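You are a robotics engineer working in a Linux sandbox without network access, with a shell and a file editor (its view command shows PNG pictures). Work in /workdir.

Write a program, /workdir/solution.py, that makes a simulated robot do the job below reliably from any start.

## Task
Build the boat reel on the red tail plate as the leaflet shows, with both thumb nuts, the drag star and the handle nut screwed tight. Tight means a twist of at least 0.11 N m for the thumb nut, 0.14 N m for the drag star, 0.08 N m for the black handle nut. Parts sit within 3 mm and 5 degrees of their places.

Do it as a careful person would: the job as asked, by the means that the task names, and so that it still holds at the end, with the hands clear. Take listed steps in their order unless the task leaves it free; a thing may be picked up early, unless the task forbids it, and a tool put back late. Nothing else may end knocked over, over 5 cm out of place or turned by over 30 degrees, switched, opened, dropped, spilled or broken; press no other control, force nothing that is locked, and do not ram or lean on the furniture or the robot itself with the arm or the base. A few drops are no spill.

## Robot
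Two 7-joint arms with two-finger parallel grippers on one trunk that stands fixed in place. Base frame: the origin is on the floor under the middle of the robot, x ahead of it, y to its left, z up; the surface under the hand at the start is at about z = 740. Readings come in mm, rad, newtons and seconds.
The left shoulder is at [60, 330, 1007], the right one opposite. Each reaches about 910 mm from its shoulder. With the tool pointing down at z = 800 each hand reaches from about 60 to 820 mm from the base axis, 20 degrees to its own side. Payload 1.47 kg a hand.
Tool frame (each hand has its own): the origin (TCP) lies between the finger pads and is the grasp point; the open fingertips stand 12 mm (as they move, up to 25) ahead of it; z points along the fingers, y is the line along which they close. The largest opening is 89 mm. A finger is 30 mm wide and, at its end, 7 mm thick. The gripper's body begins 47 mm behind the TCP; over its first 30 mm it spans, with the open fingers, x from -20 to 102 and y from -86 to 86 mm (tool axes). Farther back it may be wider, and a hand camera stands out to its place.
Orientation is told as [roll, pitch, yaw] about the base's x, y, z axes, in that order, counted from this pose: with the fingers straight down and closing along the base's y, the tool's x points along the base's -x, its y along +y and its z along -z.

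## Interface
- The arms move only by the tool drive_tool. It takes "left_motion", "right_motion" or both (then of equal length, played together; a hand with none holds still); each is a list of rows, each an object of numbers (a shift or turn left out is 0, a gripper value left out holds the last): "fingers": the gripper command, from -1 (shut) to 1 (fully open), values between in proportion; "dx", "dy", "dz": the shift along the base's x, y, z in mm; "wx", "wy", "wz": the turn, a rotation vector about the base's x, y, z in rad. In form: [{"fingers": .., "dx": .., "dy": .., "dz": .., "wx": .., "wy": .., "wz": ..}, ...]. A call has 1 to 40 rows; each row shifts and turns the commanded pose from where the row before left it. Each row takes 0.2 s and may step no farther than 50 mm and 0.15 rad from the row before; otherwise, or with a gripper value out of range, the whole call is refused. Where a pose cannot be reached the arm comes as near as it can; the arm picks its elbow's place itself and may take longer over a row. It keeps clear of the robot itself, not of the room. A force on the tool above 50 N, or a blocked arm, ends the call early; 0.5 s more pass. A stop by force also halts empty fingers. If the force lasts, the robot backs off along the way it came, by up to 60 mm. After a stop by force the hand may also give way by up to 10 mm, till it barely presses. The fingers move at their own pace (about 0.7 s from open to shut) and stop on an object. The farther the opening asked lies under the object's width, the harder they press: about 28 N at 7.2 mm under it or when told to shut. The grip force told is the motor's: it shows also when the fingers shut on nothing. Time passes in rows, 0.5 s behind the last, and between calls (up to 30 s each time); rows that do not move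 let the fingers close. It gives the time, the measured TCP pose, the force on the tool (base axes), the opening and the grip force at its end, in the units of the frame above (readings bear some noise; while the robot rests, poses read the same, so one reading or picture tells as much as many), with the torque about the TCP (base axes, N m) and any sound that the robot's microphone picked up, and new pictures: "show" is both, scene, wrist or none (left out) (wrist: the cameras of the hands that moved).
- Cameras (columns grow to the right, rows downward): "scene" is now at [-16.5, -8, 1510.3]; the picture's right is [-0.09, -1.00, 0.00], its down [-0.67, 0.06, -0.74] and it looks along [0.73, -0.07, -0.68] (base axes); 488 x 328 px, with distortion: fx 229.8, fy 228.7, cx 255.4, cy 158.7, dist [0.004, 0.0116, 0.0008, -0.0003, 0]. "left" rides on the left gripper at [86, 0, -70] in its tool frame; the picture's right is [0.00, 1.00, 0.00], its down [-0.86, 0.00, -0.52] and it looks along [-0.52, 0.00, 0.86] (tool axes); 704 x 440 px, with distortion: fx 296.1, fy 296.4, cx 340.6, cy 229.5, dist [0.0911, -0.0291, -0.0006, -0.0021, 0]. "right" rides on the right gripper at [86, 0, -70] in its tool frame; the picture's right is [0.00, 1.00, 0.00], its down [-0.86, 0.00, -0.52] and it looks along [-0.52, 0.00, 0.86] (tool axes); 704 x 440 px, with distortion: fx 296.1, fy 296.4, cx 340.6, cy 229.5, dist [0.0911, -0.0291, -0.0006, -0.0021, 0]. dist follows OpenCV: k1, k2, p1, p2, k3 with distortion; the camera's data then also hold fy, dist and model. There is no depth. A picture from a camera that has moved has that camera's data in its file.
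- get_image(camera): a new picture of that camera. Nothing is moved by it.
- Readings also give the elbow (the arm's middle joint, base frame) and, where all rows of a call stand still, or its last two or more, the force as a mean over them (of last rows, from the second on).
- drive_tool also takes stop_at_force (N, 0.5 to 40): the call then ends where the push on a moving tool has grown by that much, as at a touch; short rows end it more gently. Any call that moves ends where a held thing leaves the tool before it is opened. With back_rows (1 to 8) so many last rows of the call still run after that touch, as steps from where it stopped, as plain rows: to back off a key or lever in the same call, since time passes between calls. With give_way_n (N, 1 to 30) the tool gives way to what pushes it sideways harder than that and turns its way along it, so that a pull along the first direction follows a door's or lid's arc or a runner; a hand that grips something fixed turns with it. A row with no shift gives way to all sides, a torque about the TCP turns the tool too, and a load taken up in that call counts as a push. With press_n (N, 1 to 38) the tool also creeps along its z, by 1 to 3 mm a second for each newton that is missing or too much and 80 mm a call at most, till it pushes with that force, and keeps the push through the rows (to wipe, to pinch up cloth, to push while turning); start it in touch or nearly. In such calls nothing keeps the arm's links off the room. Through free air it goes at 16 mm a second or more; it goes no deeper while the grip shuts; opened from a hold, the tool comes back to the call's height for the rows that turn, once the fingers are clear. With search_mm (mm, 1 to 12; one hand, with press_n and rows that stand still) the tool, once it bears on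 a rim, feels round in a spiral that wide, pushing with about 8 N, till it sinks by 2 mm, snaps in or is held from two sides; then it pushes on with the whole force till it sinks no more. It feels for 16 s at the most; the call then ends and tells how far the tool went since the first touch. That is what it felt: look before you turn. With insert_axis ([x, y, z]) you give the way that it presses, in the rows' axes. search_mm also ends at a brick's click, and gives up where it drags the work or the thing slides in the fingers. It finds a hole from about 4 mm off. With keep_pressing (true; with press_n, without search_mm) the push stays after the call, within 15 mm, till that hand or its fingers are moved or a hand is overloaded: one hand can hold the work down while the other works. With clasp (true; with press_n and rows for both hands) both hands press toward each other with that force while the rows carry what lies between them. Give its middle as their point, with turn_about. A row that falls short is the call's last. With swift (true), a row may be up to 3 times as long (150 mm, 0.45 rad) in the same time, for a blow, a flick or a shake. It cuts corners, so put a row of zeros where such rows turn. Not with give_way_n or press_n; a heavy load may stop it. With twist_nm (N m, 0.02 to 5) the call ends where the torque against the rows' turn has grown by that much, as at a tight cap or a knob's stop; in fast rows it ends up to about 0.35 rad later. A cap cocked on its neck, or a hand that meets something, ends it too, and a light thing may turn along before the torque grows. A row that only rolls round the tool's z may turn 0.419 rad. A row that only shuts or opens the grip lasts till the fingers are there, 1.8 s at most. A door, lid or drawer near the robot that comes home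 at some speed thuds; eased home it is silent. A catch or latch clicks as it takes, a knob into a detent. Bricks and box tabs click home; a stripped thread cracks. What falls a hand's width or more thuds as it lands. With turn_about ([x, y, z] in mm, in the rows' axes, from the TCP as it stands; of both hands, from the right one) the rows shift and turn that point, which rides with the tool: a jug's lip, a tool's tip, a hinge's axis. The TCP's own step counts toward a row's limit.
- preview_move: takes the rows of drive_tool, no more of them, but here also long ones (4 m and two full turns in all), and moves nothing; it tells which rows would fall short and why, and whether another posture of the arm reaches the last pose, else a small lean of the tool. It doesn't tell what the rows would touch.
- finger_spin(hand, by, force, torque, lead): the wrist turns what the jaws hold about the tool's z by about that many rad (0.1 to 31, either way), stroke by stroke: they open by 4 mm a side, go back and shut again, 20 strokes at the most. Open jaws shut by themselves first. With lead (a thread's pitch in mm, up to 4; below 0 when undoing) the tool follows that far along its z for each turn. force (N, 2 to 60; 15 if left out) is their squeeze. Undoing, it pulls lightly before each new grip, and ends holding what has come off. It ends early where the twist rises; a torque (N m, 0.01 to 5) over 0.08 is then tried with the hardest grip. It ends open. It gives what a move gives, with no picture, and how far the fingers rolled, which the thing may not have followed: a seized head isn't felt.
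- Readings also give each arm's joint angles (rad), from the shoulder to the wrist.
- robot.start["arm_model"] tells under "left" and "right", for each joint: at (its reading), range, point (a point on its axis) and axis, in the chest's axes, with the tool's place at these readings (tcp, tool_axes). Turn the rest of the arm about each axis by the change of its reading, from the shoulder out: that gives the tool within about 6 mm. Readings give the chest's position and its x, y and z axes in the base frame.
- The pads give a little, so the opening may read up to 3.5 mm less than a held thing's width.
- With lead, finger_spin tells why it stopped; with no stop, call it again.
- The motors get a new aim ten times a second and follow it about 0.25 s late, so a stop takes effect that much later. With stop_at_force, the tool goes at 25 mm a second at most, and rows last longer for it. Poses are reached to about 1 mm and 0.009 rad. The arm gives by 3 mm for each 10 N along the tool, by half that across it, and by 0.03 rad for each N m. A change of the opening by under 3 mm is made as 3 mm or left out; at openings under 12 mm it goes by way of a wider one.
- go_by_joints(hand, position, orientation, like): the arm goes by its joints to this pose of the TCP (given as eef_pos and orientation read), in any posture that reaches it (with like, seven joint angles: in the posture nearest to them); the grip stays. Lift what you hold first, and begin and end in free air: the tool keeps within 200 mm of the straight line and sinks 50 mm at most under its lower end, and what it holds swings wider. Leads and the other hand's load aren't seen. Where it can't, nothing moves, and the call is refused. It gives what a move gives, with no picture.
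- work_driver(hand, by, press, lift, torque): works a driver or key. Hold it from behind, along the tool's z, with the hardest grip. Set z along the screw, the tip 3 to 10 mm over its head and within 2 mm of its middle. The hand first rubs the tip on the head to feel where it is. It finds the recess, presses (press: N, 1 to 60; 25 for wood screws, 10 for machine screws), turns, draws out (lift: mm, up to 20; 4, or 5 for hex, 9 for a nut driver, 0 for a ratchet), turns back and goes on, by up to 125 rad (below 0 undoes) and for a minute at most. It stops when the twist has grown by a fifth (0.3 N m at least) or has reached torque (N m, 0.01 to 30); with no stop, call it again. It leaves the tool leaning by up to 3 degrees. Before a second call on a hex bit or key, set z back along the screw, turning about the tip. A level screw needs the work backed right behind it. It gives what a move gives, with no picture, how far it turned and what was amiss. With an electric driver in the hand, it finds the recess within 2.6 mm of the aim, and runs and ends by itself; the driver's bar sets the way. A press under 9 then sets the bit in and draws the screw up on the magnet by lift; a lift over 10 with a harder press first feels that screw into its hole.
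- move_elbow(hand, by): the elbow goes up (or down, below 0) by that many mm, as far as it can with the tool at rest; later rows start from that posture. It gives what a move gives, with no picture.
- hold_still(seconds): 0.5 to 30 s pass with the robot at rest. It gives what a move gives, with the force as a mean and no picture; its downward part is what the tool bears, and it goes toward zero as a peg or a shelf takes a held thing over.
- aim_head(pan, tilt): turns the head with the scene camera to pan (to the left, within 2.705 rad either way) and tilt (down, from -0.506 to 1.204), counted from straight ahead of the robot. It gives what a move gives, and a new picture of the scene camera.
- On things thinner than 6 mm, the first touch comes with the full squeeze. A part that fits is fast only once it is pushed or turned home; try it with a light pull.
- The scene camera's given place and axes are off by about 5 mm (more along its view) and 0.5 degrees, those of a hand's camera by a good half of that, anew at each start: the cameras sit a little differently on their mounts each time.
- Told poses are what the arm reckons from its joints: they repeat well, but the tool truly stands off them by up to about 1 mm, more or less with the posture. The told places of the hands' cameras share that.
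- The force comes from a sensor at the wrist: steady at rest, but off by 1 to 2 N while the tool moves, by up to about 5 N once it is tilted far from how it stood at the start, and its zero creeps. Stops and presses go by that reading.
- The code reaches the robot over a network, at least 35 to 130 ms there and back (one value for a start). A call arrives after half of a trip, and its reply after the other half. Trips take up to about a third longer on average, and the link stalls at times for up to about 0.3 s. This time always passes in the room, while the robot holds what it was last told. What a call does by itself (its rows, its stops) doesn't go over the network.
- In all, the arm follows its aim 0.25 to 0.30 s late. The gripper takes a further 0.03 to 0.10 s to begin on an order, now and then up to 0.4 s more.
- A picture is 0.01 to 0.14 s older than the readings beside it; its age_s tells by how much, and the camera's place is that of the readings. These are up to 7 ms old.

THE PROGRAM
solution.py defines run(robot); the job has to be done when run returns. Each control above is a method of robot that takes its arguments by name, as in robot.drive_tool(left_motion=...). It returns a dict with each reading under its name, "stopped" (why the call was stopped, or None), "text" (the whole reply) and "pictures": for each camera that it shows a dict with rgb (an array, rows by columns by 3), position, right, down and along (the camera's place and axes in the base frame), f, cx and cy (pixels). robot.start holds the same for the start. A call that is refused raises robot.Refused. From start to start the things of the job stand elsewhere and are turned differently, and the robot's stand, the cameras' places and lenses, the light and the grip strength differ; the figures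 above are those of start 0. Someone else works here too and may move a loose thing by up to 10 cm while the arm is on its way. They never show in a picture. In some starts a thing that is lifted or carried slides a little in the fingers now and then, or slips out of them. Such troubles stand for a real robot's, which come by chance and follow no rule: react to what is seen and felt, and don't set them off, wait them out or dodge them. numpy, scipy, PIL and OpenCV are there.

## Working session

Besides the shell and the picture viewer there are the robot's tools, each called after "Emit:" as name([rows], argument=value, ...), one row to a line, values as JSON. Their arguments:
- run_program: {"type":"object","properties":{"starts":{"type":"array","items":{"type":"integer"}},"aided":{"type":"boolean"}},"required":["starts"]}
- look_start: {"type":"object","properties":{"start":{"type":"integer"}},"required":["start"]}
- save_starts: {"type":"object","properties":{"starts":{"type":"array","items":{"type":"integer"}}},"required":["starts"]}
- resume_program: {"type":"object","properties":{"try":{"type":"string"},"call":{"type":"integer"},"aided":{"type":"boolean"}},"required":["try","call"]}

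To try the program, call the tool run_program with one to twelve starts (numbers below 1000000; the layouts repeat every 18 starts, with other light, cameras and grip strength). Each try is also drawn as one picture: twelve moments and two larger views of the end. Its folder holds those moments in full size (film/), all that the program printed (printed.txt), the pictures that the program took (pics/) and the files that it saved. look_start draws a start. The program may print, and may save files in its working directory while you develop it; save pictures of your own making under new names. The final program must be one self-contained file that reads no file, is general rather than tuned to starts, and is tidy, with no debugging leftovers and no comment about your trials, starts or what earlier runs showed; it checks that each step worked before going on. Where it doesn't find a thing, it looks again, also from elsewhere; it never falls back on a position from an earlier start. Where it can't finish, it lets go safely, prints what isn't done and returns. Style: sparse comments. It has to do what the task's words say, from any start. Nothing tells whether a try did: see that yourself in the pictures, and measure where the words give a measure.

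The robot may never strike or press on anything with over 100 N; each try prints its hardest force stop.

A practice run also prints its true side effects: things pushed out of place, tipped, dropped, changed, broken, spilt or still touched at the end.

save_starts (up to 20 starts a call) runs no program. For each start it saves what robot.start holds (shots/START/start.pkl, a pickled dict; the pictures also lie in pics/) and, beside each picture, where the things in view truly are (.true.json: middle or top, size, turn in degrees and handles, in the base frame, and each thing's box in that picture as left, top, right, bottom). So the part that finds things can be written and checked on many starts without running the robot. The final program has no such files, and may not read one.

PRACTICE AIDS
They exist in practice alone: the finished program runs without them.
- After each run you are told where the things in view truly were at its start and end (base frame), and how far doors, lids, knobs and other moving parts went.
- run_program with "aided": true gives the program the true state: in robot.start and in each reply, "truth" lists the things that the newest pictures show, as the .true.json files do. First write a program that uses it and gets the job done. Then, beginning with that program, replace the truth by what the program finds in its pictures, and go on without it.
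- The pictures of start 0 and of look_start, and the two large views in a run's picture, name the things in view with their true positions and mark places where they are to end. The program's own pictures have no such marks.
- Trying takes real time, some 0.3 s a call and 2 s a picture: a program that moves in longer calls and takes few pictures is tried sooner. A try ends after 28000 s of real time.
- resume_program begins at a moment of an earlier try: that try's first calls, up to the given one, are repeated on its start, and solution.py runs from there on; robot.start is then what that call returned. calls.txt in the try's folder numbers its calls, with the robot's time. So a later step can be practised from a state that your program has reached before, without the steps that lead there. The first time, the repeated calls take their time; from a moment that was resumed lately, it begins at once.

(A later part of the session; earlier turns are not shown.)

```bash
cd /workdir; cat src/e_arms.py src/f_plans.py
```

```text
# ---------------------------------------------------------------- the arms

DOWN = turn(y=pi)
EYE = np.array([86.0, 0.0, -70.0])


def tool_pose(place, lean, yaw):
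    return shift(*place) @ turn(*lean) @ turn(z=yaw) @ DOWN


def lean_and_yaw(T):
    axis = np.cross(-UP, T[:3, 2])
    lean = unit(axis) * np.arctan2(norm(axis), -T[2, 2])
    return lean, yaw_of(turn(*-lean) @ T @ DOWN)


def line(A, B, step, swing=0.1, winding=None):
    """Poses from just after A to B."""
    (lean_a, yaw_a), (lean_b, yaw_b) = lean_and_yaw(A), lean_and_yaw(B)
    yaw = wrap(yaw_b - yaw_a) if winding is None else winding
    count = int(max(norm(B[:3, 3] - A[:3, 3]) / step, (norm(lean_b - lean_a) + abs(yaw)) / swing)) + 1
    return [tool_pose(A[:3, 3] + u * (B - A)[:3, 3], lean_a + u * (lean_b - lean_a), yaw_a + u * yaw)
            for u in np.arange(1, count + 1) / count]


class Hand:
    """The room that a hand takes up between two openings, as boxes in its frame, mirrored in y."""

    def __init__(self, narrow, wide):
        a, b, tip = narrow / 2, wide / 2, tip_of(narrow)
        boxes = np.array([(-15, 15, a, b + 7, tip - 40, tip),
                          (-11, 11, a + 7, b + 13.5, tip - 42, tip - 6),
                          (-19, 19, a + 2, b + 26, tip - 58, tip - 39),
                          (-19, 19, min(a + 2, 10), min(b + 45, 86), -80, tip - 53),
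                          (-21, 21, 0, 45, -77, -47),
                          (-35, 35, 0, 52, -150, -77),
                          (-58, 0, 0, 19, -150, -76),
                          (0, 112, 0, 22, -130, -50),
                          (-55, 55, 0, 55, -300, -150)])
        spans = boxes.reshape(-1, 3, 2).transpose(1, 0, 2).astype(np.float32)
        self.middles, self.halves = spans.mean(2, keepdims=True), np.diff(spans) / 2
        self.corners = np.array([(x, s * y, z) for box in boxes for s in (-1, 1)
                                 for x, y, z in itertools.product(*box.reshape(3, 2))])

    def gap(self, points):
        """The least gap, up to 15 mm, to points given as rows of x, y and z."""
        x, y, z = points.astype(np.float32)
        y = abs(y)
        near = (y < 100) & (z < 40) & (abs(x - 27) < 100)
        outside = np.maximum(abs(np.array([x[near], y[near], z[near]])[:, None] - self.middles) - self.halves, 0)
        return np.sqrt(np.square(outside).sum(0).min(initial=225))


class Arm:
    def __init__(self, name, reply):
        self.name, self.side = name, 1 if name == "left" else -1
        self.shoulder = np.array([60, 330 * self.side, 1007])
        self.home = tool_pose((540, 460 * self.side, 980), np.zeros(3), pi)
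        self.camera = Camera(reply["pictures"][name])
        self.read(reply)
        self.aim, self.held, self.grip = self.tool, None, None

    def read(self, reply):
        axes = Rotation.from_euler("xyz", reply[self.name + "_orientation"]).as_matrix()
        self.tool = pose(reply[self.name + "_eef_pos"], axes) @ DOWN
        self.opening = reply[self.name + "_gripper_width"]
        self.force = np.array(reply[self.name + "_wrist_force"])
        self.torque = np.array(reply[self.name + "_wrist_torque"])
        self.joints = np.array(reply[self.name + "_joint angles"])

    def twist(self, axis):
        """The torque on the tool about the upright line through this point."""
        return self.torque[2] + np.cross(self.tool[:3, 3] - axis, self.force)[2] / 1000

    def trim(self):
        """Corrects the aim by where the free hand stands."""
        error = twist_of(inv(self.aim) @ self.tool)
        self.aim = self.aim @ from_twist(error * (1 if norm(error[:3]) > 2 or norm(error[3:]) > 0.015 else 0.35))

    def wrist(self, T):
        """For poses of the tool: the wrist's middle, the forearm's direction and that from the wrist to the tool."""
        along = T[..., :3, 2]
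        flange = T[..., :3, 3] - 247 * along
        forearm = unit(flange - self.shoulder)
        for _ in range(2):
            offset = unit(forearm - along * (forearm * along).sum(-1, keepdims=True))
            middle = flange - 76 * offset
            span = norm(middle - self.shoulder, axis=-1, keepdims=True)
            straight = (middle - self.shoulder) / span
            cosine = np.clip((span ** 2 + 352 ** 2 - 297 ** 2) / (2 * 352 * span), -1, 1)
            forearm = straight * cosine - unit(UP - straight * straight[..., 2:]) * np.sqrt(1 - cosine ** 2)
        return middle, forearm, offset

    def posture(self, T):
        """For poses of the tool: how far the wrist is from the shoulder, its roll and its bend."""
        middle, forearm, offset = self.wrist(T)
        roll = np.arctan2((forearm * T[..., :3, 1]).sum(-1), (forearm * T[..., :3, 0]).sum(-1))
        outward = (offset * unit((middle - self.shoulder) * [1, 1, 0])).sum(-1)
        bend = np.arccos(np.clip((forearm * T[..., :3, 2]).sum(-1), -1, 1)) * (outward > 0.2)
        return norm(middle - self.shoulder, axis=-1), roll, bend

    def strain(self, T):
        """A cost for poses of the tool, endless where they are out of reach."""
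        span, roll, bend = self.posture(T)
        cost = ramp(span, 590, 640) ** 2 + ramp(span, 330, 220) + (roll / 2.2) ** 4 + 2 * ramp(bend, 0.8, 0.45)
        return np.where((span < 641) & (span > 220) & (abs(roll) < 2.3) & (bend > 0.45), cost, np.inf)

    def winding(self, goal):
        """The turn about the vertical that leads to the goal without passing the wrist's stop."""
        yaw = lean_and_yaw(goal)[1] - lean_and_yaw(self.aim)[1]
        roll = self.posture(goal)[1] - self.side * self.joints[6]
        return roll + wrap(yaw - roll)


class Rig:
    """The robot, with both arms' readings and aims kept up to date."""

    def __init__(self, robot):
        self.robot = robot
        self.arms = [Arm(name, robot.start) for name in ("left", "right")]
        self.stopped, self.views = None, []

    def take(self, reply):
        self.stopped = reply["stopped"]
        for arm in self.arms:
            arm.read(reply)
        self.views = [View(arm.camera, reply["pictures"][arm.name], arm.tool, arm.opening)
                      for arm in self.arms if arm.name in reply["pictures"]]

    def drive(self, paths, opening=None, look=False, **options):
        """Plays the arms' paths together. Returns whether they ran to their end."""
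        length = max(map(len, paths.values()))
        for first in range(0, length, 40):
            last = min(first + 40, length)
            for arm, path in paths.items():
                rows = []
                for i in range(first, last):
                    T = path[min(i, len(path) - 1)]
                    step = np.r_[T[:3, 3] - arm.aim[:3, 3], turn_of(T @ inv(arm.aim))]
                    rows.append(dict(zip(("dx", "dy", "dz", "wx", "wy", "wz"), step.round(6).tolist())))
                    arm.aim = T
                if opening is not None:
                    rows[0]["fingers"] = float(np.clip(opening / 44.4 - 1, -1, 1))
                options[arm.name + "_motion"] = rows
            self.take(self.robot.drive_tool(show="wrist" if look and last == length else "none", **options))
            if self.stopped:
                for arm in paths:
                    arm.aim = arm.tool
                return False
        return True

    def fly(self, paths, opening=None, look=False):
        """Plays paths through free air."""
        if not self.drive({arm: path + path[-1:] for arm, path in paths.items()}, opening, look, swift=True):
            return False
        for arm in paths:
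            arm.trim()
        return True

    def slide(self, arm, goal, step, force=None, **options):
        """Goes straight to the goal, or till the tool meets this force."""
        if force:
            options["stop_at_force"] = force
        return self.drive({arm: line(arm.aim, goal, step)}, **options)

    def fingers(self, arm, opening):
        self.drive({arm: [arm.aim]}, opening)

    def unwind(self, arm):
        """Brings an arm home in its usual posture."""
        try:
            self.take(self.robot.go_by_joints(hand=arm.name, position=arm.home[:3, 3].tolist(), orientation=[0, 0, pi],
                                              like=[-0.23, 0.2, 0, 1.8, 0, 1.2, -0.2]))
            arm.aim = arm.tool
        except self.robot.Refused:
            self.fly({arm: line(arm.aim, arm.home, 50, 0.3, arm.winding(arm.home))})

# ---------------------------------------------------------------- planning

BACK = 55.0     # how far a hand stands back along its fingers before a grasp and after a release
SPARE = 9.0     # how much wider than a part the fingers open


class Room:
    """What a hand must keep clear of: the table, the slabs on it and the points of all other things."""

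    def __init__(self, slabs, things):
        self.heights = np.zeros((1600, 1300), np.uint8)
        for shape, T in slabs:
            outline = apply(T, shape.prisms[0].corners)[:, :2] + [0, 800]
            cv2.fillConvexPoly(self.heights, cv2.convexHull(np.rint(outline).astype(np.int32)), int(BOARD))
        cloud = np.concatenate([apply(T, shape.edges[:, 0]) for shape, T in slabs]
                               + [apply(T, shape.cloud) for shape, T in things])
        self.cloud = cloud[np.argsort(cloud[:, 2])]

    def near(self, point, radius):
        room = copy.copy(self)
        room.cloud = self.cloud[norm(self.cloud[:, :2] - point[:2], axis=1) < radius]
        return room

    def above_ground(self, points):
        u, v = np.clip(points[..., 0], 0, 1299).astype(int), np.clip(points[..., 1] + 800, 0, 1599).astype(int)
        return (points[..., 2] - TABLE - self.heights[v, u]).min(-1)

    def gap(self, arm, T, hand):
        corners = apply(T, hand.corners)
        gap = self.above_ground(corners)
        points = self.cloud[np.searchsorted(self.cloud[:, 2], corners[:, 2].min() - 15):]
        if T[2, 2] > -0.9:
            wrist = arm.wrist(T)[0]
            gap = min(gap, wrist[2] - TABLE - 85, norm(points - wrist, axis=1).min(initial=99) - 70)
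        return min(gap, hand.gap(T[:3, :3].T @ (points - T[:3, 3]).T)) if gap > 0 else gap

    def gap_to(self, shape, T):
        """The gap to the box round a carried shape."""
        corners = apply(T, shape.corners)
        points = apply(inv(T), self.cloud[np.searchsorted(self.cloud[:, 2], corners[:, 2].min() - 15):])
        outside = np.maximum(abs(points - shape.centre) - np.ptp(shape.corners, axis=0) / 2, 0)
        return min(self.above_ground(corners), norm(outside, axis=1).min(initial=99))


def route(arm, goal, room, opening):
    """A clear path that rises, crosses and sinks to the goal; None if there is none."""
    hand, yaw = Hand(min(opening, arm.opening), max(opening, arm.opening)), arm.winding(goal)
    step, swing = (40, 0.2) if arm.held else (55, 0.3)

    def clear(poses, margin, load):
        span, _, bend = arm.posture(np.array(poses))
        return (span < 646).all() and (bend > 0.25).all() and all(
            room.gap(arm, T, hand) > margin and (not load or room.gap_to(load.shape, T @ arm.grip) > margin)
            for T in poses[::-1])

    def lowest(T):
        load = [apply(T @ arm.grip, arm.held.shape.corners)] if arm.held else []
        return np.concatenate([apply(T, hand.corners), *load])[:, 2].min()

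    def exits(T, margin, arriving):
        """The clear poses that lie straight over T or, at a higher cost, aslant from it."""
        inward = unit((arm.shoulder - T[:3, 3]) * [1, 1, 0])
        found = [(rise, shift(z=rise) @ T) for rise in (0, 15, 35, 60, 100, 150)]
        found = [(cost, P) for cost, P in found if clear([P], margin, arm.held)
                 and (not arriving or clear(line(P, T, 15), 0.3, None))]
        for way, far in itertools.product((UP + inward, UP + 2 * inward, -T[:3, 2]), (20, 45, 90)):
            P = shift(*far * way) @ T
            if clear([P], margin, arm.held) and clear(line(T, P, 4), 2, arm.held):
                found.append((400 + far, P))
        return found

    for margin, low in ((12, norm((goal - arm.aim)[:2, 3]) > 20), (5, False)):
        ways = itertools.product(exits(arm.aim, margin, False), exits(goal, margin, True), (0, 70, 150))
        for (first, A), (last, B), detour in sorted(ways, key=lambda way: way[0][0] + way[1][0] + way[2]):
            if low and min(lowest(A), lowest(B)) < TABLE + 62:
                continue
            middle = shift(x=-detour) @ line(A, B, 2, 0.02, yaw)[len(line(A, B, 2, 0.02, yaw)) // 2]
            half = yaw / 2 + wrap(lean_and_yaw(middle)[1] - lean_and_yaw(A)[1] - yaw / 2)
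            legs = [(A, middle, half), (middle, B, yaw - half)] if detour else [(A, B, yaw)]
            if clear([T for P, Q, a in legs for T in line(P, Q, 15, 0.1, a)], margin, arm.held):
                path = [T for P, Q, a in legs for T in line(P, Q, step, swing, a)]
                return ((line(arm.aim, A, step) + [A] if first else []) + path
                        + ([B] + line(B, goal, step) if last else []))
    return None


def viewpoint(arms, point, distance, room, things, eyes, rng):
    """An arm and a pose from which its camera sees the point well, and not from where these eyes did."""
    count = 3000
    axes = attitudes(count, 0.75, rng) @ DOWN[:3, :3]
    pitch, aside = rng.uniform(0.1, 0.7, count), rng.normal(size=count) * 0.2
    sight = unit(np.c_[-np.sin(pitch), aside, np.cos(pitch)])
    away = rng.uniform(distance, distance + 110, count)
    tools = np.tile(np.eye(4), (count, 1, 1))
    tools[:, :3, :3] = axes
    tools[:, :3, 3] = point - np.einsum("nij,nj->ni", axes, EYE + sight * away[:, None])
    sight = np.einsum("nij,nj->ni", axes, sight)
    cost = (away - distance) / 50 + 2 * abs(aside) + 2 * abs(np.arccos(-sight[:, 2]) - 0.6) + 3 * (1 + axes[:, 2, 2])
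    cost += sum(4 * ramp(norm(sight - unit(point - eye), axis=1), 0.9, 0) for eye in eyes)
    options = [(c, arm, i) for arm, extra in arms for i, c in enumerate(
        cost + extra + arm.strain(tools) + 0.15 * abs(arm.posture(tools)[1] - arm.side * arm.joints[6])) if c < np.inf]
    best, hand = (np.inf, None, None), Hand(89, 89)
    for cost, arm, i in sorted(options, key=lambda option: option[0])[:600]:
        if cost < best[0] and room.gap(arm, tools[i], hand) > 14:
            eye = apply(tools[i], EYE)
            rays = point + 8 * DIRECTIONS[::12] - eye
            for shape, T in things:
                cost += 4 * (shape.cast(T, eye, rays)[0] < (0.95 if PINE in shape.colours else 9)).mean()
            best = min(best, (cost, arm, tools[i]), key=lambda option: option[0])
    return best[1:]


def holds(part, pitches, slack=12):
    """The tool's poses about a part's grip line, with that line within slack of the pads' middle, and their costs."""
    low, high = part.grip[2:]
    heights = np.arange(low - 12, high + 12, 1 if high - low < 15 else 2.5)
    pitch, aside, height = (a.ravel() for a in np.meshgrid(pitches, np.arange(-21, 22, 3), heights))
    z = np.linspace(low, high, 30) - height[:, None]
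    sine, cosine = np.sin(pitch)[:, None], np.cos(pitch)[:, None]
    across, deep = -aside[:, None] * cosine - z * sine, -aside[:, None] * sine + z * cosine
    covered = (abs(across) <= slack) & (deep > 0.3) & (deep < 36)
    length, wanted = covered.mean(1) * (high - low), min(high - low, 14)
    middle = (across * covered).sum(1) / np.maximum(covered.sum(1), 1)
    shallow = ramp((deep * covered).max(1), 5, 1)
    cost = 5 * ramp(length, wanted, 0) ** 2 - 0.02 * length + (middle / 10) ** 2 + shallow
    good = length > 0.38 * wanted
    tools = np.tile(np.eye(4), (good.sum(), 1, 1))
    tools[:, :3, :3] = Rotation.from_rotvec(pitch[good, None] * [0, 1, 0]).as_matrix()
    tools[:, 0, 3], tools[:, 2, 3] = aside[good], height[good]
    return tools @ DOWN @ shift(z=-tip_of(part.width)), cost[good], pitch[good]


def tightness(gap):
    return 3 * ramp(gap, 3.5, 0) ** 2 if gap > 0.6 else np.inf


def way_cost(arm, T, room, hand, back=True):
    """The cost of the hand's gaps in this pose and on the way back along its fingers."""
    cost = tightness(room.gap(arm, T, hand))
    for distance in (BACK / 2, BACK) * back:
        if cost < np.inf:
            cost = max(cost, tightness(room.gap(arm, T @ shift(z=-distance), hand)))
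    return cost


class Plan:
    """The grasp is the tool's pose in the part's frame; the goal is the part's pose at its release."""

    def __init__(self, cost, arm, start, grasp, goal, parks):
        self.cost, self.arm, self.start, self.grasp, self.goal, self.parks = cost, arm, start, grasp, goal, parks


def yaws(count):
    return np.array([turn(z=2 * pi * k / count) for k in range(count)])


def to_seat(part, seat, room, arm, start, grasp, limit):
    """The cheapest way to seat a part that is held so: cost and goal."""
    hand, rise = Hand(part.width, part.width + SPARE), shift(z=part.rise)
    goals = seat[None] if part.spins == 1 else seat @ yaws(24)
    strokes = [turn(z=-a) for a in ((0, 0.8, 1.6) if part.thread else (0,))]
    tools = goals @ grasp
    strain = np.max([arm.strain(P) for P in (rise @ tools, tools @ shift(z=-BACK * (not part.thread)),
                                             *[goals @ S @ grasp for S in strokes])], axis=0)
    drops = [d for d in (0, 3, 7, 12, 20, 28, 35) if d == 0 or not part.thread and d < rise[2, 3] - 20]
    best = limit, None
    for i, drop in sorted(itertools.product(range(len(goals)), drops), key=lambda o: strain[o[0]] + o[1] / 4):
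        cost, goal = strain[i] + drop / 4, shift(z=drop) @ goals[i]
        if cost >= best[0] - 0.1:
            break
        for S in strokes:
            if cost < best[0]:
                cost += way_cost(arm, goal @ S @ grasp, room, hand, not part.thread) / len(strokes)
        if cost < best[0]:
            best = cost, goal
    return best


def to_table(part, spot, room, arm, start, grasp, limit=np.inf):
    """The cheapest way to set a part down that is held so, upright if it can be: cost and goal."""
    hand, shape = Hand(part.width, part.width + SPARE), part.shape
    pivot = apply(grasp, (0, 1, 0)) - grasp[:3, 3]
    rests = [(a / 20, a) for a in (0, 10, 20, 30) if a <= part.settles]
    if tilt_of(start) > 2.2:
        rests += [(5, 90), (6, 102), (7.5, 112)]
    elif tilt_of(start) > 1:
        rests += [(12, 90), (14, 78)]
    best = limit, None
    for (extra, angle), sign in itertools.product(rests, (1, -1)):
        T = turn(*sign * np.radians(angle) * pivot)
        if (T @ grasp)[2, 2] > -0.45 or angle == 0 and sign < 0:
            continue
        T = shift(*-apply(T, shape.centre)[:2], -apply(T, shape.corners)[:, 2].min()) @ T
        drop = max(0, 1.5 - apply(T @ grasp, hand.corners)[:, 2].min())
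        goals = shift(*spot[:2], TABLE + drop) @ yaws(16) @ T
        costs = extra + (drop / 3) ** 2 + arm.strain(goals @ grasp) + arm.strain(shift(z=60) @ goals @ grasp)
        for i in np.argsort(costs)[:5] if drop < 7 else ():
            if costs[i] < best[0] and way_cost(arm, goals[i] @ grasp, room, hand) < np.inf:
                best = costs[i], goals[i]
    return best


def plan_move(part, arms, room, destination, pitches, shunned, limit):
    """The cheapest grasp that suits both where the part lies and one of the destination's goals."""
    hand, options, known = Hand(part.width, part.width + SPARE + 3), [], {}
    local, hold_costs, pitch = holds(part, pitches)
    starts = [part.pose, part.pose @ part.flip] if part.flips and tilt_of(part.pose) > 1 else [part.pose]
    closings = np.arange(24) * pi / 12 if part.closing is None else part.closing
    if not part.spins:
        starts = [T @ turn(z=np.arctan2(T[2, 1], T[2, 0])) for T in starts]
    for (arm, extra), start, closing in itertools.product(arms, starts, closings):
        frame = part.grip_frame(closing)
        chosen = np.flatnonzero((start @ frame)[2, :3] @ local[:, :3, 2].T < -0.45)
        tools = start @ frame @ local[chosen]
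        lean = np.arccos(-tools[:, 2, 2].clip(-1, 1))
        ground = room.above_ground(hand.corners[::2] @ tools[:, :3, :3].transpose(0, 2, 1) + tools[:, None, :3, 3])
        cost = hold_costs[chosen] + extra + 1.5 * lean + np.maximum(arm.strain(tools), arm.strain(tools @ shift(z=-BACK)))
        cost += np.where(np.isfinite(arm.strain(shift(z=35) @ tools)) & (ground > 0.6), 0, np.inf)
        cost += sum(2 * ramp(norm(tools[:, :3, 1] - T[:3, 1], axis=1), 0.6, 0) for T in shunned)
        options += [(c + 0.5 * min(abs(pitch[i]), 1), arm, start, frame, i, closing)
                    for c, i in zip(cost, chosen) if c < limit]
    around, best = room.near(part.pose[:3, 3], 300), None
    options.sort(key=lambda option: option[0])
    for cost, arm, start, frame, i, closing in options[:1500] + options[1500::1 + len(options) // 5000]:
        key = arm, i, id(start), closing * bool(part.spins)
        if cost >= limit:
            break
        if cost + known.get(key, (0,))[0] >= limit:
            continue
        grasp, left = frame @ local[i], limit - cost
        own = apply(inv(grasp), part.shape.cloud)
        cost += tightness(hand.gap(own[(abs(own[:, 1]) > part.width / 2 + 1.2) | (own[:, 2] < -30)].T))
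        if cost < limit:
            cost += way_cost(arm, start @ grasp, around, hand)
        if cost < limit:
            if key not in known:
                more, goal = destination(arm, start, grasp, left)
                known[key] = (np.inf, None) if goal is None else (more, goal @ grasp)
            if cost + known[key][0] < limit:
                limit = cost + known[key][0] - 0.15
                best = Plan(limit, arm, start, grasp, known[key][1] @ inv(grasp), False)
    return best


def plan_strokes(part, seat, arms, room):
    """How to turn a nut on its rod: the arm, the grasp, and the nut's yaws that a stroke runs from and to."""
    hand, turns = Hand(part.width, part.width + SPARE), yaws(48)
    local, costs, pitch = holds(part, np.radians(np.arange(-24, 25, 4)), 4)
    lowest = (hand.corners @ local[:, 2, :3].T + local[:, 2, 3]).min(0)
    costs, best = costs + 4 * abs(pitch) + np.where(lowest > part.thread.clear - 0.1, 0, np.inf), (np.inf,)
    for i, (arm, extra) in itertools.product(np.argsort(costs), arms):
        if costs[i] + extra + 2.2 >= best[0]:
            continue
        tools = seat @ turns @ local[i]
        fine = np.isfinite(arm.strain(tools) + arm.strain(shift(z=9) @ tools))
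        gaps = np.zeros(48)
        for k in np.flatnonzero(fine) if fine.sum() > 7 else ():
            gaps[k] = room.gap(arm, tools[k], hand)
        for first in np.flatnonzero((gaps > 1.8) & (np.roll(gaps, 1) <= 1.8)):
            run = np.roll(gaps, -first)
            count = min(np.argmin(run > 1.8), 31)
            cost = costs[i] + extra + 45 / count + tightness(np.median(run[:count]))
            if count > 7 and cost < best[0]:
                best = cost, arm, local[i], (first + count - 1) * pi / 24, first * pi / 24
    return best[1:]
```

```bash
cd /workdir; cat src/g_bench.py
```

```text
# ---------------------------------------------------------------- the bench

NEAR_ROWS = [(540, 0), (600, 0.35), (660, 0.5)]


class Stuck(Exception):
    """A step can't be done."""


class Bench(Rig):
    """The robot with what it knows of the table: it finds the things and moves its hands among them."""

    def __init__(self, robot):
        super().__init__(robot)
        self.rng = np.random.default_rng(0)
        self.parts, self.built, self.loose = kit(), [], set()
        self.jig = self.tail = self.leaflet = self.busy = None
        self.planks, self.area = [], ([330, -540], [900, 540])

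    def unbuilt(self):
        return [p for p in self.parts if p not in self.built]

    def things(self, but=None):
        return [(JIG, self.jig), (TAIL, self.tail), (LEAFLET_ROOM, self.leaflet),
                *[(p.shape, p.pose) for p in self.parts if p is not but and p.pose is not None]]

    def blockers(self, but=None):
        return self.things(but) + self.planks

    def room(self, but=None):
        jig, *things = self.things(but)
        room = Room([jig, *self.planks], things)
        if not self.planks:
            room.heights[:] = 95
        return room

    def over_jig(self, point):
        return abs(apply(inv(self.jig), point)[:2]).max() < JIG.corners[:, 0].max()

    def choice(self):
        """The arms, each with the cost of bringing it in."""
        return [(arm, 0.7 * (arm is not self.busy)) for arm in self.arms]

    # ------------------------------------------------------------ moving

    def go(self, arm, goal, opening=None, look=False):
        """Takes a hand to the goal through free air, with the other out of the way. Returns whether it got there."""
        if self.busy is not arm:
            self.retire()
        self.busy = arm
        for attempt in range(3):
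            path = route(arm, goal, self.room(), opening or arm.opening)
            if path and self.fly({arm: path}, opening, look):
                error = twist_of(inv(goal) @ arm.tool)
                if norm(error[:3]) < 3 and norm(error[3:]) < 0.03:
                    return True
            if arm.held and not arm.held.fills(arm.opening) or attempt and not path:
                break
            if attempt == 1 or not path:
                self.retire()
                self.busy = arm
        return False

    def retire(self):
        """Sends the working arm home."""
        arm, self.busy = self.busy, None
        if arm:
            path = route(arm, arm.home, self.room(), arm.opening)
            self.fly({arm: path or line(arm.aim, shift(-30, 0, 100) @ arm.aim, 30)})
            if not path or abs(arm.joints[2]) > 0.9 or norm((arm.tool - arm.home)[:3, 3]) > 5:
                self.unwind(arm)

    def view(self, point, distance, views, arms=None, but=None):
        """Adds a view of this point from a new side."""
        eyes = [view.eye for view in views]
        for _ in range(3):
            arm, T = viewpoint(arms or self.choice(), point, distance, self.room(), self.blockers(but), eyes, self.rng)
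            if arm and self.go(arm, T, 89, look=True):
                return views.extend(self.views)
            eyes += [apply(T, EYE)] if arm else []
            distance += 30

    # ------------------------------------------------------------ finding

    def sweep(self, rows, aside=0):
        """Views of the table from above, by both hands, from rows given as the cameras' x and lean."""
        self.retire()
        tops = [apply(p.pose, p.shape.corners)[:, 2].max() for p in self.built]
        views, height = [], max(1030, max(tops) + 165) if tops else 1000
        for i, (x, lean) in enumerate(rows):
            for ys in [(420, 80), (250, 250), (80, 420)][::1 if i % 2 == 0 else -1]:
                paths = {}
                for arm, y in zip(self.arms, ys):
                    T = tool_pose((0, 0, 0), (0, -lean, 0), pi)
                    T = shift(*[x, arm.side * y + aside, height] - apply(T, EYE)) @ T
                    paths[arm] = line(arm.aim, T, 55, 0.3, arm.winding(T))
                self.fly(paths, 13, look=True)
                views += self.views
        return views

    def clear_hands(self):
        self.fly({arm: line(arm.aim, shift(-60, 0, 40) @ arm.aim, 55) for arm in self.arms})
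        self.fly({arm: line(arm.aim, arm.home, 55, 0.3, arm.winding(arm.home)) for arm in self.arms}, 89)
        for arm in self.arms:
            if abs(arm.joints[2]) > 0.9:
                self.unwind(arm)

    def survey(self):
        """Finds the jig, the leaflet, the boards and the parts, and sets the cameras right on the way."""
        for arm in self.arms:
            self.unwind(arm)
        for aside in (0, 45, -45):
            views = self.sweep(NEAR_ROWS, aside)
            for arm in self.arms:
                arm.camera.balance([view for view in views[:6] if view.camera is arm.camera])
            stand = find_fixture(STAND, SLATE, Sight(views, self.area), self.rng)
            if stand is not None:
                views += self.sweep([(stand[0, 3] + 115, 0.5)], aside)
            self.clear_hands()
            if stand is not None and self.find_fixtures(stand, views):
                return identify(self.parts, Sight(views, self.area, self.things()), self.rng)
        raise Stuck("the jig with the tail plate, its boards and the leaflet can't be found")

    def find_fixtures(self, stand, views):
        place = stand[:3, 3]
        self.area, self.planks = (place[:2] - [345, 620], place[:2] + [330, 620]), []
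        near = [view for view, _ in Sight(views, self.area).of(place, 70, 6)]
        self.jig = max((stand @ T for T in yaws(4)), key=lambda T: edge_fit(JIG, T, near)[0])
        self.tail = self.jig @ shift(z=BOARD)
        self.leaflet = find_fixture(LEAFLET, CREAM, Sight(views, self.area, self.things()[:2]), self.rng)
        if self.leaflet is None:
            return False
        close = []
        for arm in self.arms:
            own = []
            for _ in range(4):
                self.view(place + 40 * UP, 180, own, [(arm, 0)], TAIL)
            close += own
        far = [view for view in views if view.shows(apply(self.jig, JIG.prisms[0].corners)).mean() > 0.7]
        self.jig, self.tail = calibrate(close + far, [(JIG, self.jig, [3, 3, 0.3, 0.003, 0.003, 0.02]),
                                                      (TAIL, self.tail, [3, 3, 0.3, 0.003, 0.003, 0.03])])
        for view in views:
            view.place()
        if edge_fit(TAIL, self.tail, close, [(JIG, self.jig)])[0] < 0.4:
            return False
        spread = [5, 5, 0.1, 1e-4, 1e-4, 0.05]
        self.leaflet = max((refine(LEAFLET, self.leaflet @ shift(y=y), views, spread, self.things()[:2], (6, 3))
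                            for y in (-10, 0, 10)), key=lambda T: edge_fit(LEAFLET, T, views, self.things()[:2])[0])
        sight = Sight(views, self.area, self.things())
        planks = [(shape, find_fixture(shape, PINE, sight, self.rng, side)) for side, shape in PLANKS.items()]
        if all(T is not None for _, T in planks):
            self.planks = planks
        return bool(self.planks)

    def find(self, part):
        """Makes sure of a loose part's pose, searching the whole table again where it has to."""
        for aside in (45, -45, 20, -20, 0):
            if part.pose is None:
                views = self.sweep([*NEAR_ROWS, (self.jig[0, 3] + 115, 0.5)], aside)
                self.clear_hands()
                for other in self.unbuilt():
                    other.pose = None
                self.update(views, part)
                if part.pose is None:
                    self.search_reel(part, views)
            if part.pose is not None and self.inspect(part):
                return
        raise Stuck(f"the {part.name} can't be found")

    def search_reel(self, part, views):
        """Looks on the reel and its jig for a part that isn't on the table: in these views, then from close by."""
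        middle = self.tail[:3, 3] + 50 * UP
        views = [view for view, _ in Sight(views, self.area).of(middle, 70, 8)]
        for more in (0, 4):
            for _ in range(more):
                self.view(middle, 170, views)
            found = list(candidates([part], ReelSight(views, self.area, self.things(), part), self.rng))
            if found:
                part.pose = max(found, key=lambda match: match.merit).pose
                return

    def inspect(self, part):
        """Looks closely at where a part should lie. Where it isn't there, looks for it in the same pictures."""
        middle, views = apply(part.pose, part.shape.centre), []
        for count in range(1, 5):
            self.view(middle, 130 + part.shape.radius, views, but=part)
            if count < 2:
                continue
            known = views, self.area, self.things(part)
            sight = ReelSight(*known, part) if self.over_jig(middle) else Sight(*known)
            shown, places = sight.of(middle, part.shape.radius), middle + self.rng.normal(size=(2400, 3)) * 4
            found = matches(part, sight, shown, places, self.blockers(part), self.rng, 2) if len(shown) > 1 else []
            best = next((match for match in found if match.sound), None)
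            if best and (count > 2 or best.upright and not part.blind):
                part.pose = best.pose
                return True
            if not best and len(shown) > 2:
                break
        self.update(views, part)
        return False

    def update(self, views, lost):
        """Forgets the loose parts that these views speak against, and looks in them for all that are missing."""
        for part in self.unbuilt():
            if part is lost or part.pose is not None and self.absent(part, views):
                part.pose = None
        identify(self.unbuilt(), Sight(views, self.area, self.things()), self.rng)

    def absent(self, part, views):
        T = refine(part.shape, part.pose, views, [2, 2, 0.5, 0.01, 0.01, 0.03], self.blockers(part), (4,))
        share, count = edge_fit(part.shape, T, views, self.blockers(part))
        return share < 0.3 and count > 15

    def refit_reel(self, views, load=()):
        """Follows the tail plate, which has some play in the jig."""
        riders = [(p.shape, p.pose) for p in self.built if p.shape in (SPOOL, BRIDGE, COVER)]
        others = [(p.shape, p.pose) for p in self.built if p.shape not in (SPOOL, BRIDGE, COVER)]
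        back = level(TAIL, self.tail, self.jig[2, 3] + BOARD) @ inv(self.tail)
        T = refine(TAIL, back @ self.tail, views, [0.6, 0.6, 0.05, 1e-4, 1e-4, 0.004], [(JIG, self.jig), *others, *load],
                   (5, 3), riders=[(shape, back @ P) for shape, P in riders])
        for part in self.built:
            part.pose = T @ inv(self.tail) @ part.pose
        self.tail = T

    def free_spot(self, part, aside=0):
        """A place on the table near the robot, about this far to its left, with room round it."""
        spots = np.mgrid[390:500:15, aside - 200:aside + 201:20, TABLE:TABLE + 1].reshape(3, -1).T
        cloud = self.room(part).cloud[::3, :2]
        gaps = np.array([norm(cloud - spot[:2], axis=1).min() for spot in spots])
        return spots[np.argmax(np.minimum(gaps, 60 + part.shape.radius) - 0.1 * norm(spots[:, :2] - [450, aside], axis=1))]
```

```bash
cd /workdir; cat src/h_job.py
```

```text
# ---------------------------------------------------------------- the job

FIRST_TURN = 1.6    # rad that a nut is turned to start it
LAST_TURN = 1.7     # rad that the hand turns on, at most, once a nut has borne its twist
BEARING = 0.055     # a twist that a running nut doesn't put up


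class Job(Bench):
    def build(self):
        self.survey()
        for part in self.parts:
            self.fit(part)
            twins = [p for p in self.built if p.shape is THUMB_NUT]
            if part in twins[1:]:
                for nut in twins:
                    self.check_tight(nut)
        self.square_crank()

    def check_tight(self, nut):
        """Goes over a nut once more, since tightening its twin may have eased it."""
        self.built.remove(nut)
        if self.screw(nut, 0):
            return self.built.append(nut)
        self.fit(nut)

    def fit(self, part):
        """Puts a part in its place, however often it has to be found and taken anew."""
        shunned, height, parked = [], None, 0
        for _ in range(14):
            if height is None:
                self.find(part)
            plan, height = self.plan(part, shunned, parked), None
            if not plan:
                part.pose = None
            elif not self.pick(part, plan):
                shunned.append(plan.start @ plan.grasp)
            elif plan.parks:
                parked += 1
                self.set_down(plan.arm, plan.goal)
            else:
                shunned.append(plan.start @ plan.grasp)
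                height = self.deliver(part, plan)
                if height is not None and (self.screw(part, height) if part.thread else abs(height) < 2):
                    return self.built.append(part)
                if part.thread:
                    height = None
        raise Stuck(f"the {part.name} won't go into its place")

    def deliver(self, part, plan):
        """Takes a held part to its rods. Returns how far over its seat it is left there; None if it is elsewhere."""
        arm, seat = plan.arm, self.tail @ part.seat
        if self.insert(arm, inv(self.tail) @ plan.goal):
            if part.thread:
                self.let_go_of_nut(arm)
                return part.thread.travel
            self.release(arm)
            return self.height_on_rod(part, (part.pose - seat)[2, 3])
        self.put_aside(arm)
        return self.height_on_rod(part, part.rise - 8) if norm((part.pose - seat)[:2, 3]) < 10 else None

    # ------------------------------------------------------------ picking and placing

    def plan(self, part, shunned, parked):
        """The best way straight to the part's seat or, if that is much worse, to a spot where it stands better."""
        room, seat, spot = self.room(part), self.tail @ part.seat, self.free_spot(part)
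        steepest = 25 if part.thread else 60
        direct = plan_move(part, self.choice(), room, partial(to_seat, part, seat, room.near(seat[:3, 3], 330)),
                           np.radians(np.arange(-steepest, steepest + 1, 5)), shunned, 25)
        if direct and (direct.cost < 9 + 4 * parked or tilt_of(part.pose) < 0.1 and norm(part.pose[:3, 3] - spot) < 80):
            return direct
        best, limit = direct, direct.cost - 7 if direct else 35
        for aside in (0, 250, -250):
            spot = self.free_spot(part, aside)
            staged = plan_move(part, self.choice(), room, partial(to_table, part, spot, room.near(spot, 330)),
                               np.radians(np.arange(-180, 180, 6)), shunned, limit)
            if staged:
                best, staged.parks, limit = staged, True, staged.cost - 2
                if tilt_of(staged.goal) < 1:
                    break
        return best

    def pick(self, part, plan):
        """Grasps and lifts the part. Returns whether it is held."""
        arm, opening = plan.arm, part.width + SPARE + 3
        if not self.go(arm, plan.start @ plan.grasp @ shift(z=-BACK), opening, look=True):
            return False
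        blockers = self.blockers(part)
        start = refine(part.shape, plan.start, self.views, [1, 1, 0.1, 1e-4, 1e-4, 0.01 if part.spins else 1e-4],
                       blockers, (4, 3))
        share, count = edge_fit(part.shape, start, self.views, blockers)
        if share < 0.35 and count > 15:
            return False
        goal = start @ plan.grasp
        if self.slide(arm, goal @ shift(z=-22), 5, 5):
            arm.trim()
            self.slide(arm, goal, 2.5, 4)
        error = (inv(arm.tool) @ goal)[:3, 3]
        if norm(error) < 3:
            self.fingers(arm, 0)
            if abs(arm.opening - part.width) < 3.5:
                arm.held, arm.grip, part.pose = part, shift(error[0], 0, error[2]) @ inv(plan.grasp), None
                self.slide(arm, shift(z=35) @ arm.aim, 5)
                return self.holding(arm)
            self.fingers(arm, max(opening, arm.opening + 6))
        self.slide(arm, goal @ shift(z=-BACK), 10)
        return False

    def holding(self, arm):
        """Whether the load is still there; if not, it is to be looked for under the hand."""
        part = arm.held
        if part and not part.fills(arm.opening):
            T = arm.tool @ arm.grip
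            part.pose, arm.held = shift(z=TABLE + 15 - apply(T, part.shape.centre)[2]) @ T, None
            self.fingers(arm, part.width + SPARE)       # they may have shut on a rod
            self.slide(arm, shift(z=30) @ arm.aim, 10, look=True)
        return arm.held is not None

    def release(self, arm):
        part, arm.held = arm.held, None
        part.pose = arm.tool @ arm.grip
        self.fingers(arm, part.width + SPARE)
        self.slide(arm, arm.aim @ shift(z=-BACK), 7, look=True)

    def set_down(self, arm, goal):
        if self.go(arm, shift(z=25) @ goal @ inv(arm.grip), look=True):
            self.refit_grip(arm)
            self.slide(arm, shift(z=25) @ goal @ inv(arm.grip), 5)
            self.slide(arm, shift(z=-1) @ goal @ inv(arm.grip), 2, 3)
            if self.holding(arm):
                self.release(arm)
        elif self.holding(arm):
            self.slide(arm, shift(z=TABLE - arm.aim[2, 3]) @ arm.aim, 4, 3)
            self.release(arm)

    def put_aside(self, arm):
        if self.holding(arm):
            part, spot = arm.held, self.free_spot(arm.held)
            goal = to_table(part, spot, self.room(), arm, arm.tool @ arm.grip, inv(arm.grip))[1]
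            self.set_down(arm, shift(*spot) if goal is None else goal)

    def refit_grip(self, arm, trust=0.25):
        """Sees how the load sits in the fingers; that it slid or tipped there must fit better by trust."""
        part, T = arm.held, arm.tool @ arm.grip
        closing, spin = arm.grip[1, :3], 0.003 if part.spins else 1e-4
        frame = T @ shift(*part.grip[:2], np.mean(part.grip[2:])) @ turn(z=np.arctan2(-closing[0], closing[1]))
        best = refine(part.shape, T, self.views, [0.6, 0.3, 0.05, 1e-4, 1e-4, spin], frame=frame)
        bar = edge_fit(part.shape, best, self.views)[0] + trust
        for slid, tipped in itertools.product((0, 3, 6), (0, -0.12, 0.12)) if bar < 0.85 else ():
            start = frame @ shift(z=-slid) @ turn(y=tipped) @ inv(frame) @ T
            P = refine(part.shape, start, self.views, [1.5, 0.3, 0.7, 0.004, 0.06, 5 * spin], frame=frame)
            bar, best = max((bar, best), (edge_fit(part.shape, P, self.views)[0], P), key=lambda option: option[0])
        arm.grip = inv(arm.tool) @ best

    # ------------------------------------------------------------ seating

    def insert(self, arm, local):
        """Slides the load down its rods to this pose in the tail's frame, feeling round wherever it sticks."""
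        part = arm.held
        tip, end = part.tip - local[2, 3], part.thread.travel if part.thread else 0

        def tool(height, nudge, yaw=0):
            return shift(*nudge, height) @ self.tail @ local @ about((*part.grip[:2], 0), turn(z=yaw)) @ inv(arm.grip)

        if not self.go(arm, tool(tip + 8, (0, 0)), look=True):
            return False
        height, lowest, misses = tip + 8, tip, 0
        while misses < 20 and self.holding(arm):
            on_rod = lowest < tip
            if not on_rod and misses in (0, 10):
                self.refit_grip(arm, 0.05 if misses else 0.25)
                self.refit_reel(self.views, [(part.shape, arm.tool @ arm.grip)])
                middle, k = np.zeros(2), 0
            nudge = middle + (0.55 if on_rod else 0.9) * np.sqrt(k) * np.array([np.cos(2.4 * k), np.sin(2.4 * k)])
            yaw = 0.022 * (0, 1, -1, 0, 2, -2)[misses % 6] * (part.shape is COVER)
            self.slide(arm, tool(height, nudge, yaw), 3)
            if not on_rod:
                arm.trim()
                self.slide(arm, tool(height - 1, nudge, yaw), 3)
                free = arm.force
            self.slide(arm, tool(end - 2.5, nudge, yaw), 1.2, min(4 + misses, 8) if on_rod else 3.5)
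            height = (inv(self.tail @ local) @ arm.tool @ arm.grip)[2, 3]
            if height > tip + 2.5:
                arm.grip, height = inv(arm.tool) @ shift(z=tip - height) @ arm.tool @ arm.grip, tip
            may_drop = misses > 7 and height < tip - 8 and part.spins != 1
            if height < end + (2.8 if part.thread else 3.5) or may_drop:
                if not part.thread or self.bites(arm, free, height < tip - 6):
                    return self.holding(arm)
            elif height < lowest - 2.5:
                lowest, middle, misses, k = height, nudge, 0, 0
            if not self.holding(arm):
                break
            height, misses, k = height + (2.5 if lowest < tip else 4), misses + 1, k + 1
            self.slide(arm, tool(height, nudge, yaw), 2, look=misses == 10)
            push = (arm.force - free)[:2]
            if lowest < tip and norm(push) > 1.5:
                middle, k = nudge + unit(push) * min(0.35 * norm(push), 1.1), 0
        if arm.held:
            self.slide(arm, shift(z=tip + 15 - height) @ arm.aim, 4)
        return False

    def caught(self, arm, free):
        """Whether a rod holds the load against a light push to either side."""
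        rest, pushes = shift(z=0.3 * (arm.force - free)[2]) @ arm.aim, []
        for side in (-1, 1):
            self.slide(arm, shift(0, 2.5 * side, 0.7) @ rest, 1.3)
            pushes.append(side * (free - arm.force)[1])
        self.slide(arm, rest, 1.3)
        return min(pushes) > 1.2

    def bites(self, arm, free, on_rod):
        """Starts a nut on its thread, and tries it with a light pull."""
        on_rod = on_rod or self.caught(arm, free)
        axis = (arm.tool @ arm.grip)[:3, 3]
        self.stroke(arm, axis, FIRST_TURN, 0.13, 1)
        if on_rod:
            return True
        self.slide(arm, shift(z=2 + 0.3 * (arm.force - free)[2]) @ arm.aim, 1)
        if arm.force[2] < free[2] - 1.2:
            return self.slide(arm, shift(z=-2) @ arm.aim, 1)
        self.stroke(arm, axis, -FIRST_TURN, 0.13)
        return False

    def height_on_rod(self, part, highest):
        """How far over its seat the pictures show a part; None if they don't show it on its rods."""
        views, blockers = list(self.views), self.blockers(part)
        seat = self.tail @ part.seat
        seat = seat @ turn(z=yaw_of(inv(seat) @ part.pose) * (part.spins != 1))
        for _ in range(3):
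            options = []
            for height in np.arange(0, max(highest, 0) + 4, 3):
                T = refine(part.shape, shift(z=height) @ seat, views, [0.4, 0.4, 1, 0.01, 0.01, 0.01], blockers, (3,))
                options.append((edge_fit(part.shape, T, views, blockers)[0] + 0.1 * (height == 0), T))
            share, T = max(options, key=lambda option: option[0])
            height = (inv(seat) @ T)[2, 3]
            if share > 0.55 and (abs(height) < 2 or len(views) > 2):
                part.pose = shift(z=height * (abs(height) >= 2)) @ seat
                return height
            self.view(apply(seat, part.shape.centre), 150, views, but=part)
        self.update(views, part)
        return None

    # ------------------------------------------------------------ screwing

    def stroke(self, arm, axis, angle, step, sink=0, **options):
        """Turns the hand clockwise about an upright axis. Returns the angle that it went."""
        start, before, count = arm.aim, arm.tool, int(abs(angle) / step) + 1
        path = [shift(z=-sink * u) @ about(axis, turn(z=-angle * u)) @ start for u in np.arange(1, count + 1) / count]
        self.drive({arm: path + path[-1:]}, swift=step > 0.14, **options)
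        return angle / 2 + wrap(yaw_of(before @ inv(arm.tool)) - angle / 2)

    def let_go_of_nut(self, arm):
        part, arm.held = arm.held, None
        seat = self.tail @ part.seat
        part.pose = shift(z=part.thread.travel) @ seat @ turn(z=yaw_of(inv(seat) @ arm.tool @ arm.grip))
        self.fingers(arm, part.width + SPARE)
        self.slide(arm, shift(z=part.rise) @ arm.aim, 6)

    def screw(self, part, height):
        """Screws home a nut that stands this high on its thread. Returns whether it has stayed on its rod."""
        for _ in range(3):
            if self.run_down(part, height, *self.reach_for_nut(part)):
                self.loose.discard(part)
                return True
            height = self.height_on_rod(part, part.thread.travel)
            if height is None:
                return False
            height -= 1.5
        self.loose.add(part)
        return True

    def reach_for_nut(self, part):
        """Brings a hand over a nut. Returns the arm, its grasp, its yaw, and the yaws that a stroke runs between."""
        seat, arms = self.tail @ part.seat, self.choice()
        while strokes := plan_strokes(part, seat, arms, self.room(part).near(seat[:3, 3], 330)):
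            arm, grasp, first, last = strokes
            for yaw in (first, (first + last) / 2):
                yaw -= (yaw - yaw_of(inv(seat) @ part.pose)) % part.pace
                if self.go(arm, shift(z=part.rise) @ seat @ turn(z=yaw) @ grasp, part.width + SPARE, look=True):
                    self.refit_reel(self.views, [(part.shape, part.pose)])
                    return arm, grasp, yaw, first, last
            arms = [option for option in arms if option[0] is not arm]
        raise Stuck(f"no hand gets at the {part.name} to turn it")

    def run_down(self, part, height, arm, grasp, yaw, first, last):
        """Turns a nut home, stroke by stroke. Returns whether it bore the twist that makes it tight."""
        thread, seat = part.thread, self.tail @ part.seat
        left, firm, extra = 2 * pi * thread.turns * height / thread.travel - FIRST_TURN, False, 0
        self.slide(arm, seat @ turn(z=yaw) @ grasp, 2, 4)
        while firm or left > -6 * pi:
            free, idle = arm.force, arm.twist(seat[:3, 3])
            self.fingers(arm, 0)
            if not part.fills(arm.opening):
                self.fingers(arm, part.width + SPARE)
                break
            seat[:2, 3] += np.clip(0.08 * (arm.force - free)[:2], -0.5, 0.5)
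            if firm:
                angle, twist = self.tighten(arm, seat[:3, 3], min(yaw - last, LAST_TURN), thread.twist, idle)
                firm = twist > BEARING
                extra = firm * (extra + angle if twist < thread.twist else LAST_TURN)
            else:
                step = 0.05 if left - (yaw - last) < 0.5 * pi else 0.28
                angle = self.stroke(arm, seat[:3, 3], yaw - last, step, twist_nm=thread.least + 0.02)
                firm = bool(self.stopped)
            left, yaw, bound = left - angle, yaw - angle, arm.force
            self.fingers(arm, part.width + SPARE)
            if extra > LAST_TURN - 0.2:
                break
            seat[:2, 3] += np.clip(0.05 * (bound - arm.force)[:2], -0.5, 0.5)
            back = (first - yaw) // part.pace * part.pace * (not firm or yaw - last < LAST_TURN)
            arm.trim()
            self.fly({arm: [seat @ turn(z=yaw + u * back) @ grasp for u in np.linspace(0, 1, int(back / 0.36) + 2)]})
            yaw += back
        part.pose = self.tail @ part.seat @ turn(z=yaw)
        self.slide(arm, shift(z=part.rise + 10) @ arm.aim, 6)
        return extra > 0

    def tighten(self, arm, axis, most, twist, idle):
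        """Turns a nut on in short steps, till it bears this twist at rest or the pads have slipped round it.

        A stop by twist springs back and eases the nut. Returns the angle and the greatest twist.
        """
        angle = borne = 0
        while angle < most - 0.08 and borne < twist and (angle < 0.6 or borne > BEARING):
            angle += max(self.stroke(arm, axis, 0.08, 0.05), 0.02)
            borne = max(borne, arm.twist(axis) - idle)
        return angle, borne

    # ------------------------------------------------------------ ending

    def crank_yaw(self, crank):
        """How far the pictures show the crank turned from its place."""
        views = []
        for _ in range(2):
            self.view(apply(crank.pose, CRANK.centre), 160, views, but=crank)
        self.refit_reel(views)
        seat, blockers = self.tail @ crank.seat, self.blockers(crank)
        fits = [refine(CRANK, seat @ T, views, [0.4, 0.4, 0.5, 0.01, 0.03, 0.06], blockers, (5, 3), seat) for T in yaws(60)]
        yaw = yaw_of(inv(seat) @ max(fits, key=lambda T: edge_fit(CRANK, T, views, blockers)[0]))
        crank.pose = seat @ turn(z=yaw)
        return yaw

    def square_crank(self):
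        """Where the crank has swung aside, nudges it back by its knob."""
        crank = self.parts[-2]
        for _ in range(12):
            yaw = self.crank_yaw(crank)
            if abs(yaw) < 0.05:
                return
            seat, room = self.tail @ crank.seat, self.room(crank)
            aim = yaw - np.clip(yaw, -0.4, 0.4)
            tools = [seat @ turn(z=aim) @ shift(*KNOB, 45) @ T @ DOWN for T in yaws(2)]
            _, arm, T = min(((extra + arm.strain(T) + way_cost(arm, T, room, Hand(17, 70)), arm, T)
                             for arm, extra in self.choice() for T in tools), key=lambda option: option[0])
            if self.go(arm, T @ shift(z=-35), 70) and self.slide(arm, T, 3, 4):
                self.fingers(arm, 17)
                self.fingers(arm, 40)
                crank.pose = seat @ turn(z=aim)
            self.slide(arm, shift(z=35) @ arm.aim, 7)
        raise Stuck("the crank won't point the way that the leaflet shows")

    def finish(self):
        for arm in self.arms:
            self.put_aside(arm)
        self.retire()


def run(robot):
    job = Job(robot)
    try:
        job.build()
        print("The reel is built.", *[f"The {part.name} isn't tight." for part in job.loose])
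    except Exception as reason:
        print(f"Stopped: {reason}. Not fitted:", ", ".join(p.name for p in job.unbuilt()) or "none")
    try:
        job.finish()
    except Exception as reason:
        print(f"The hands could not be taken clear: {reason}")
```

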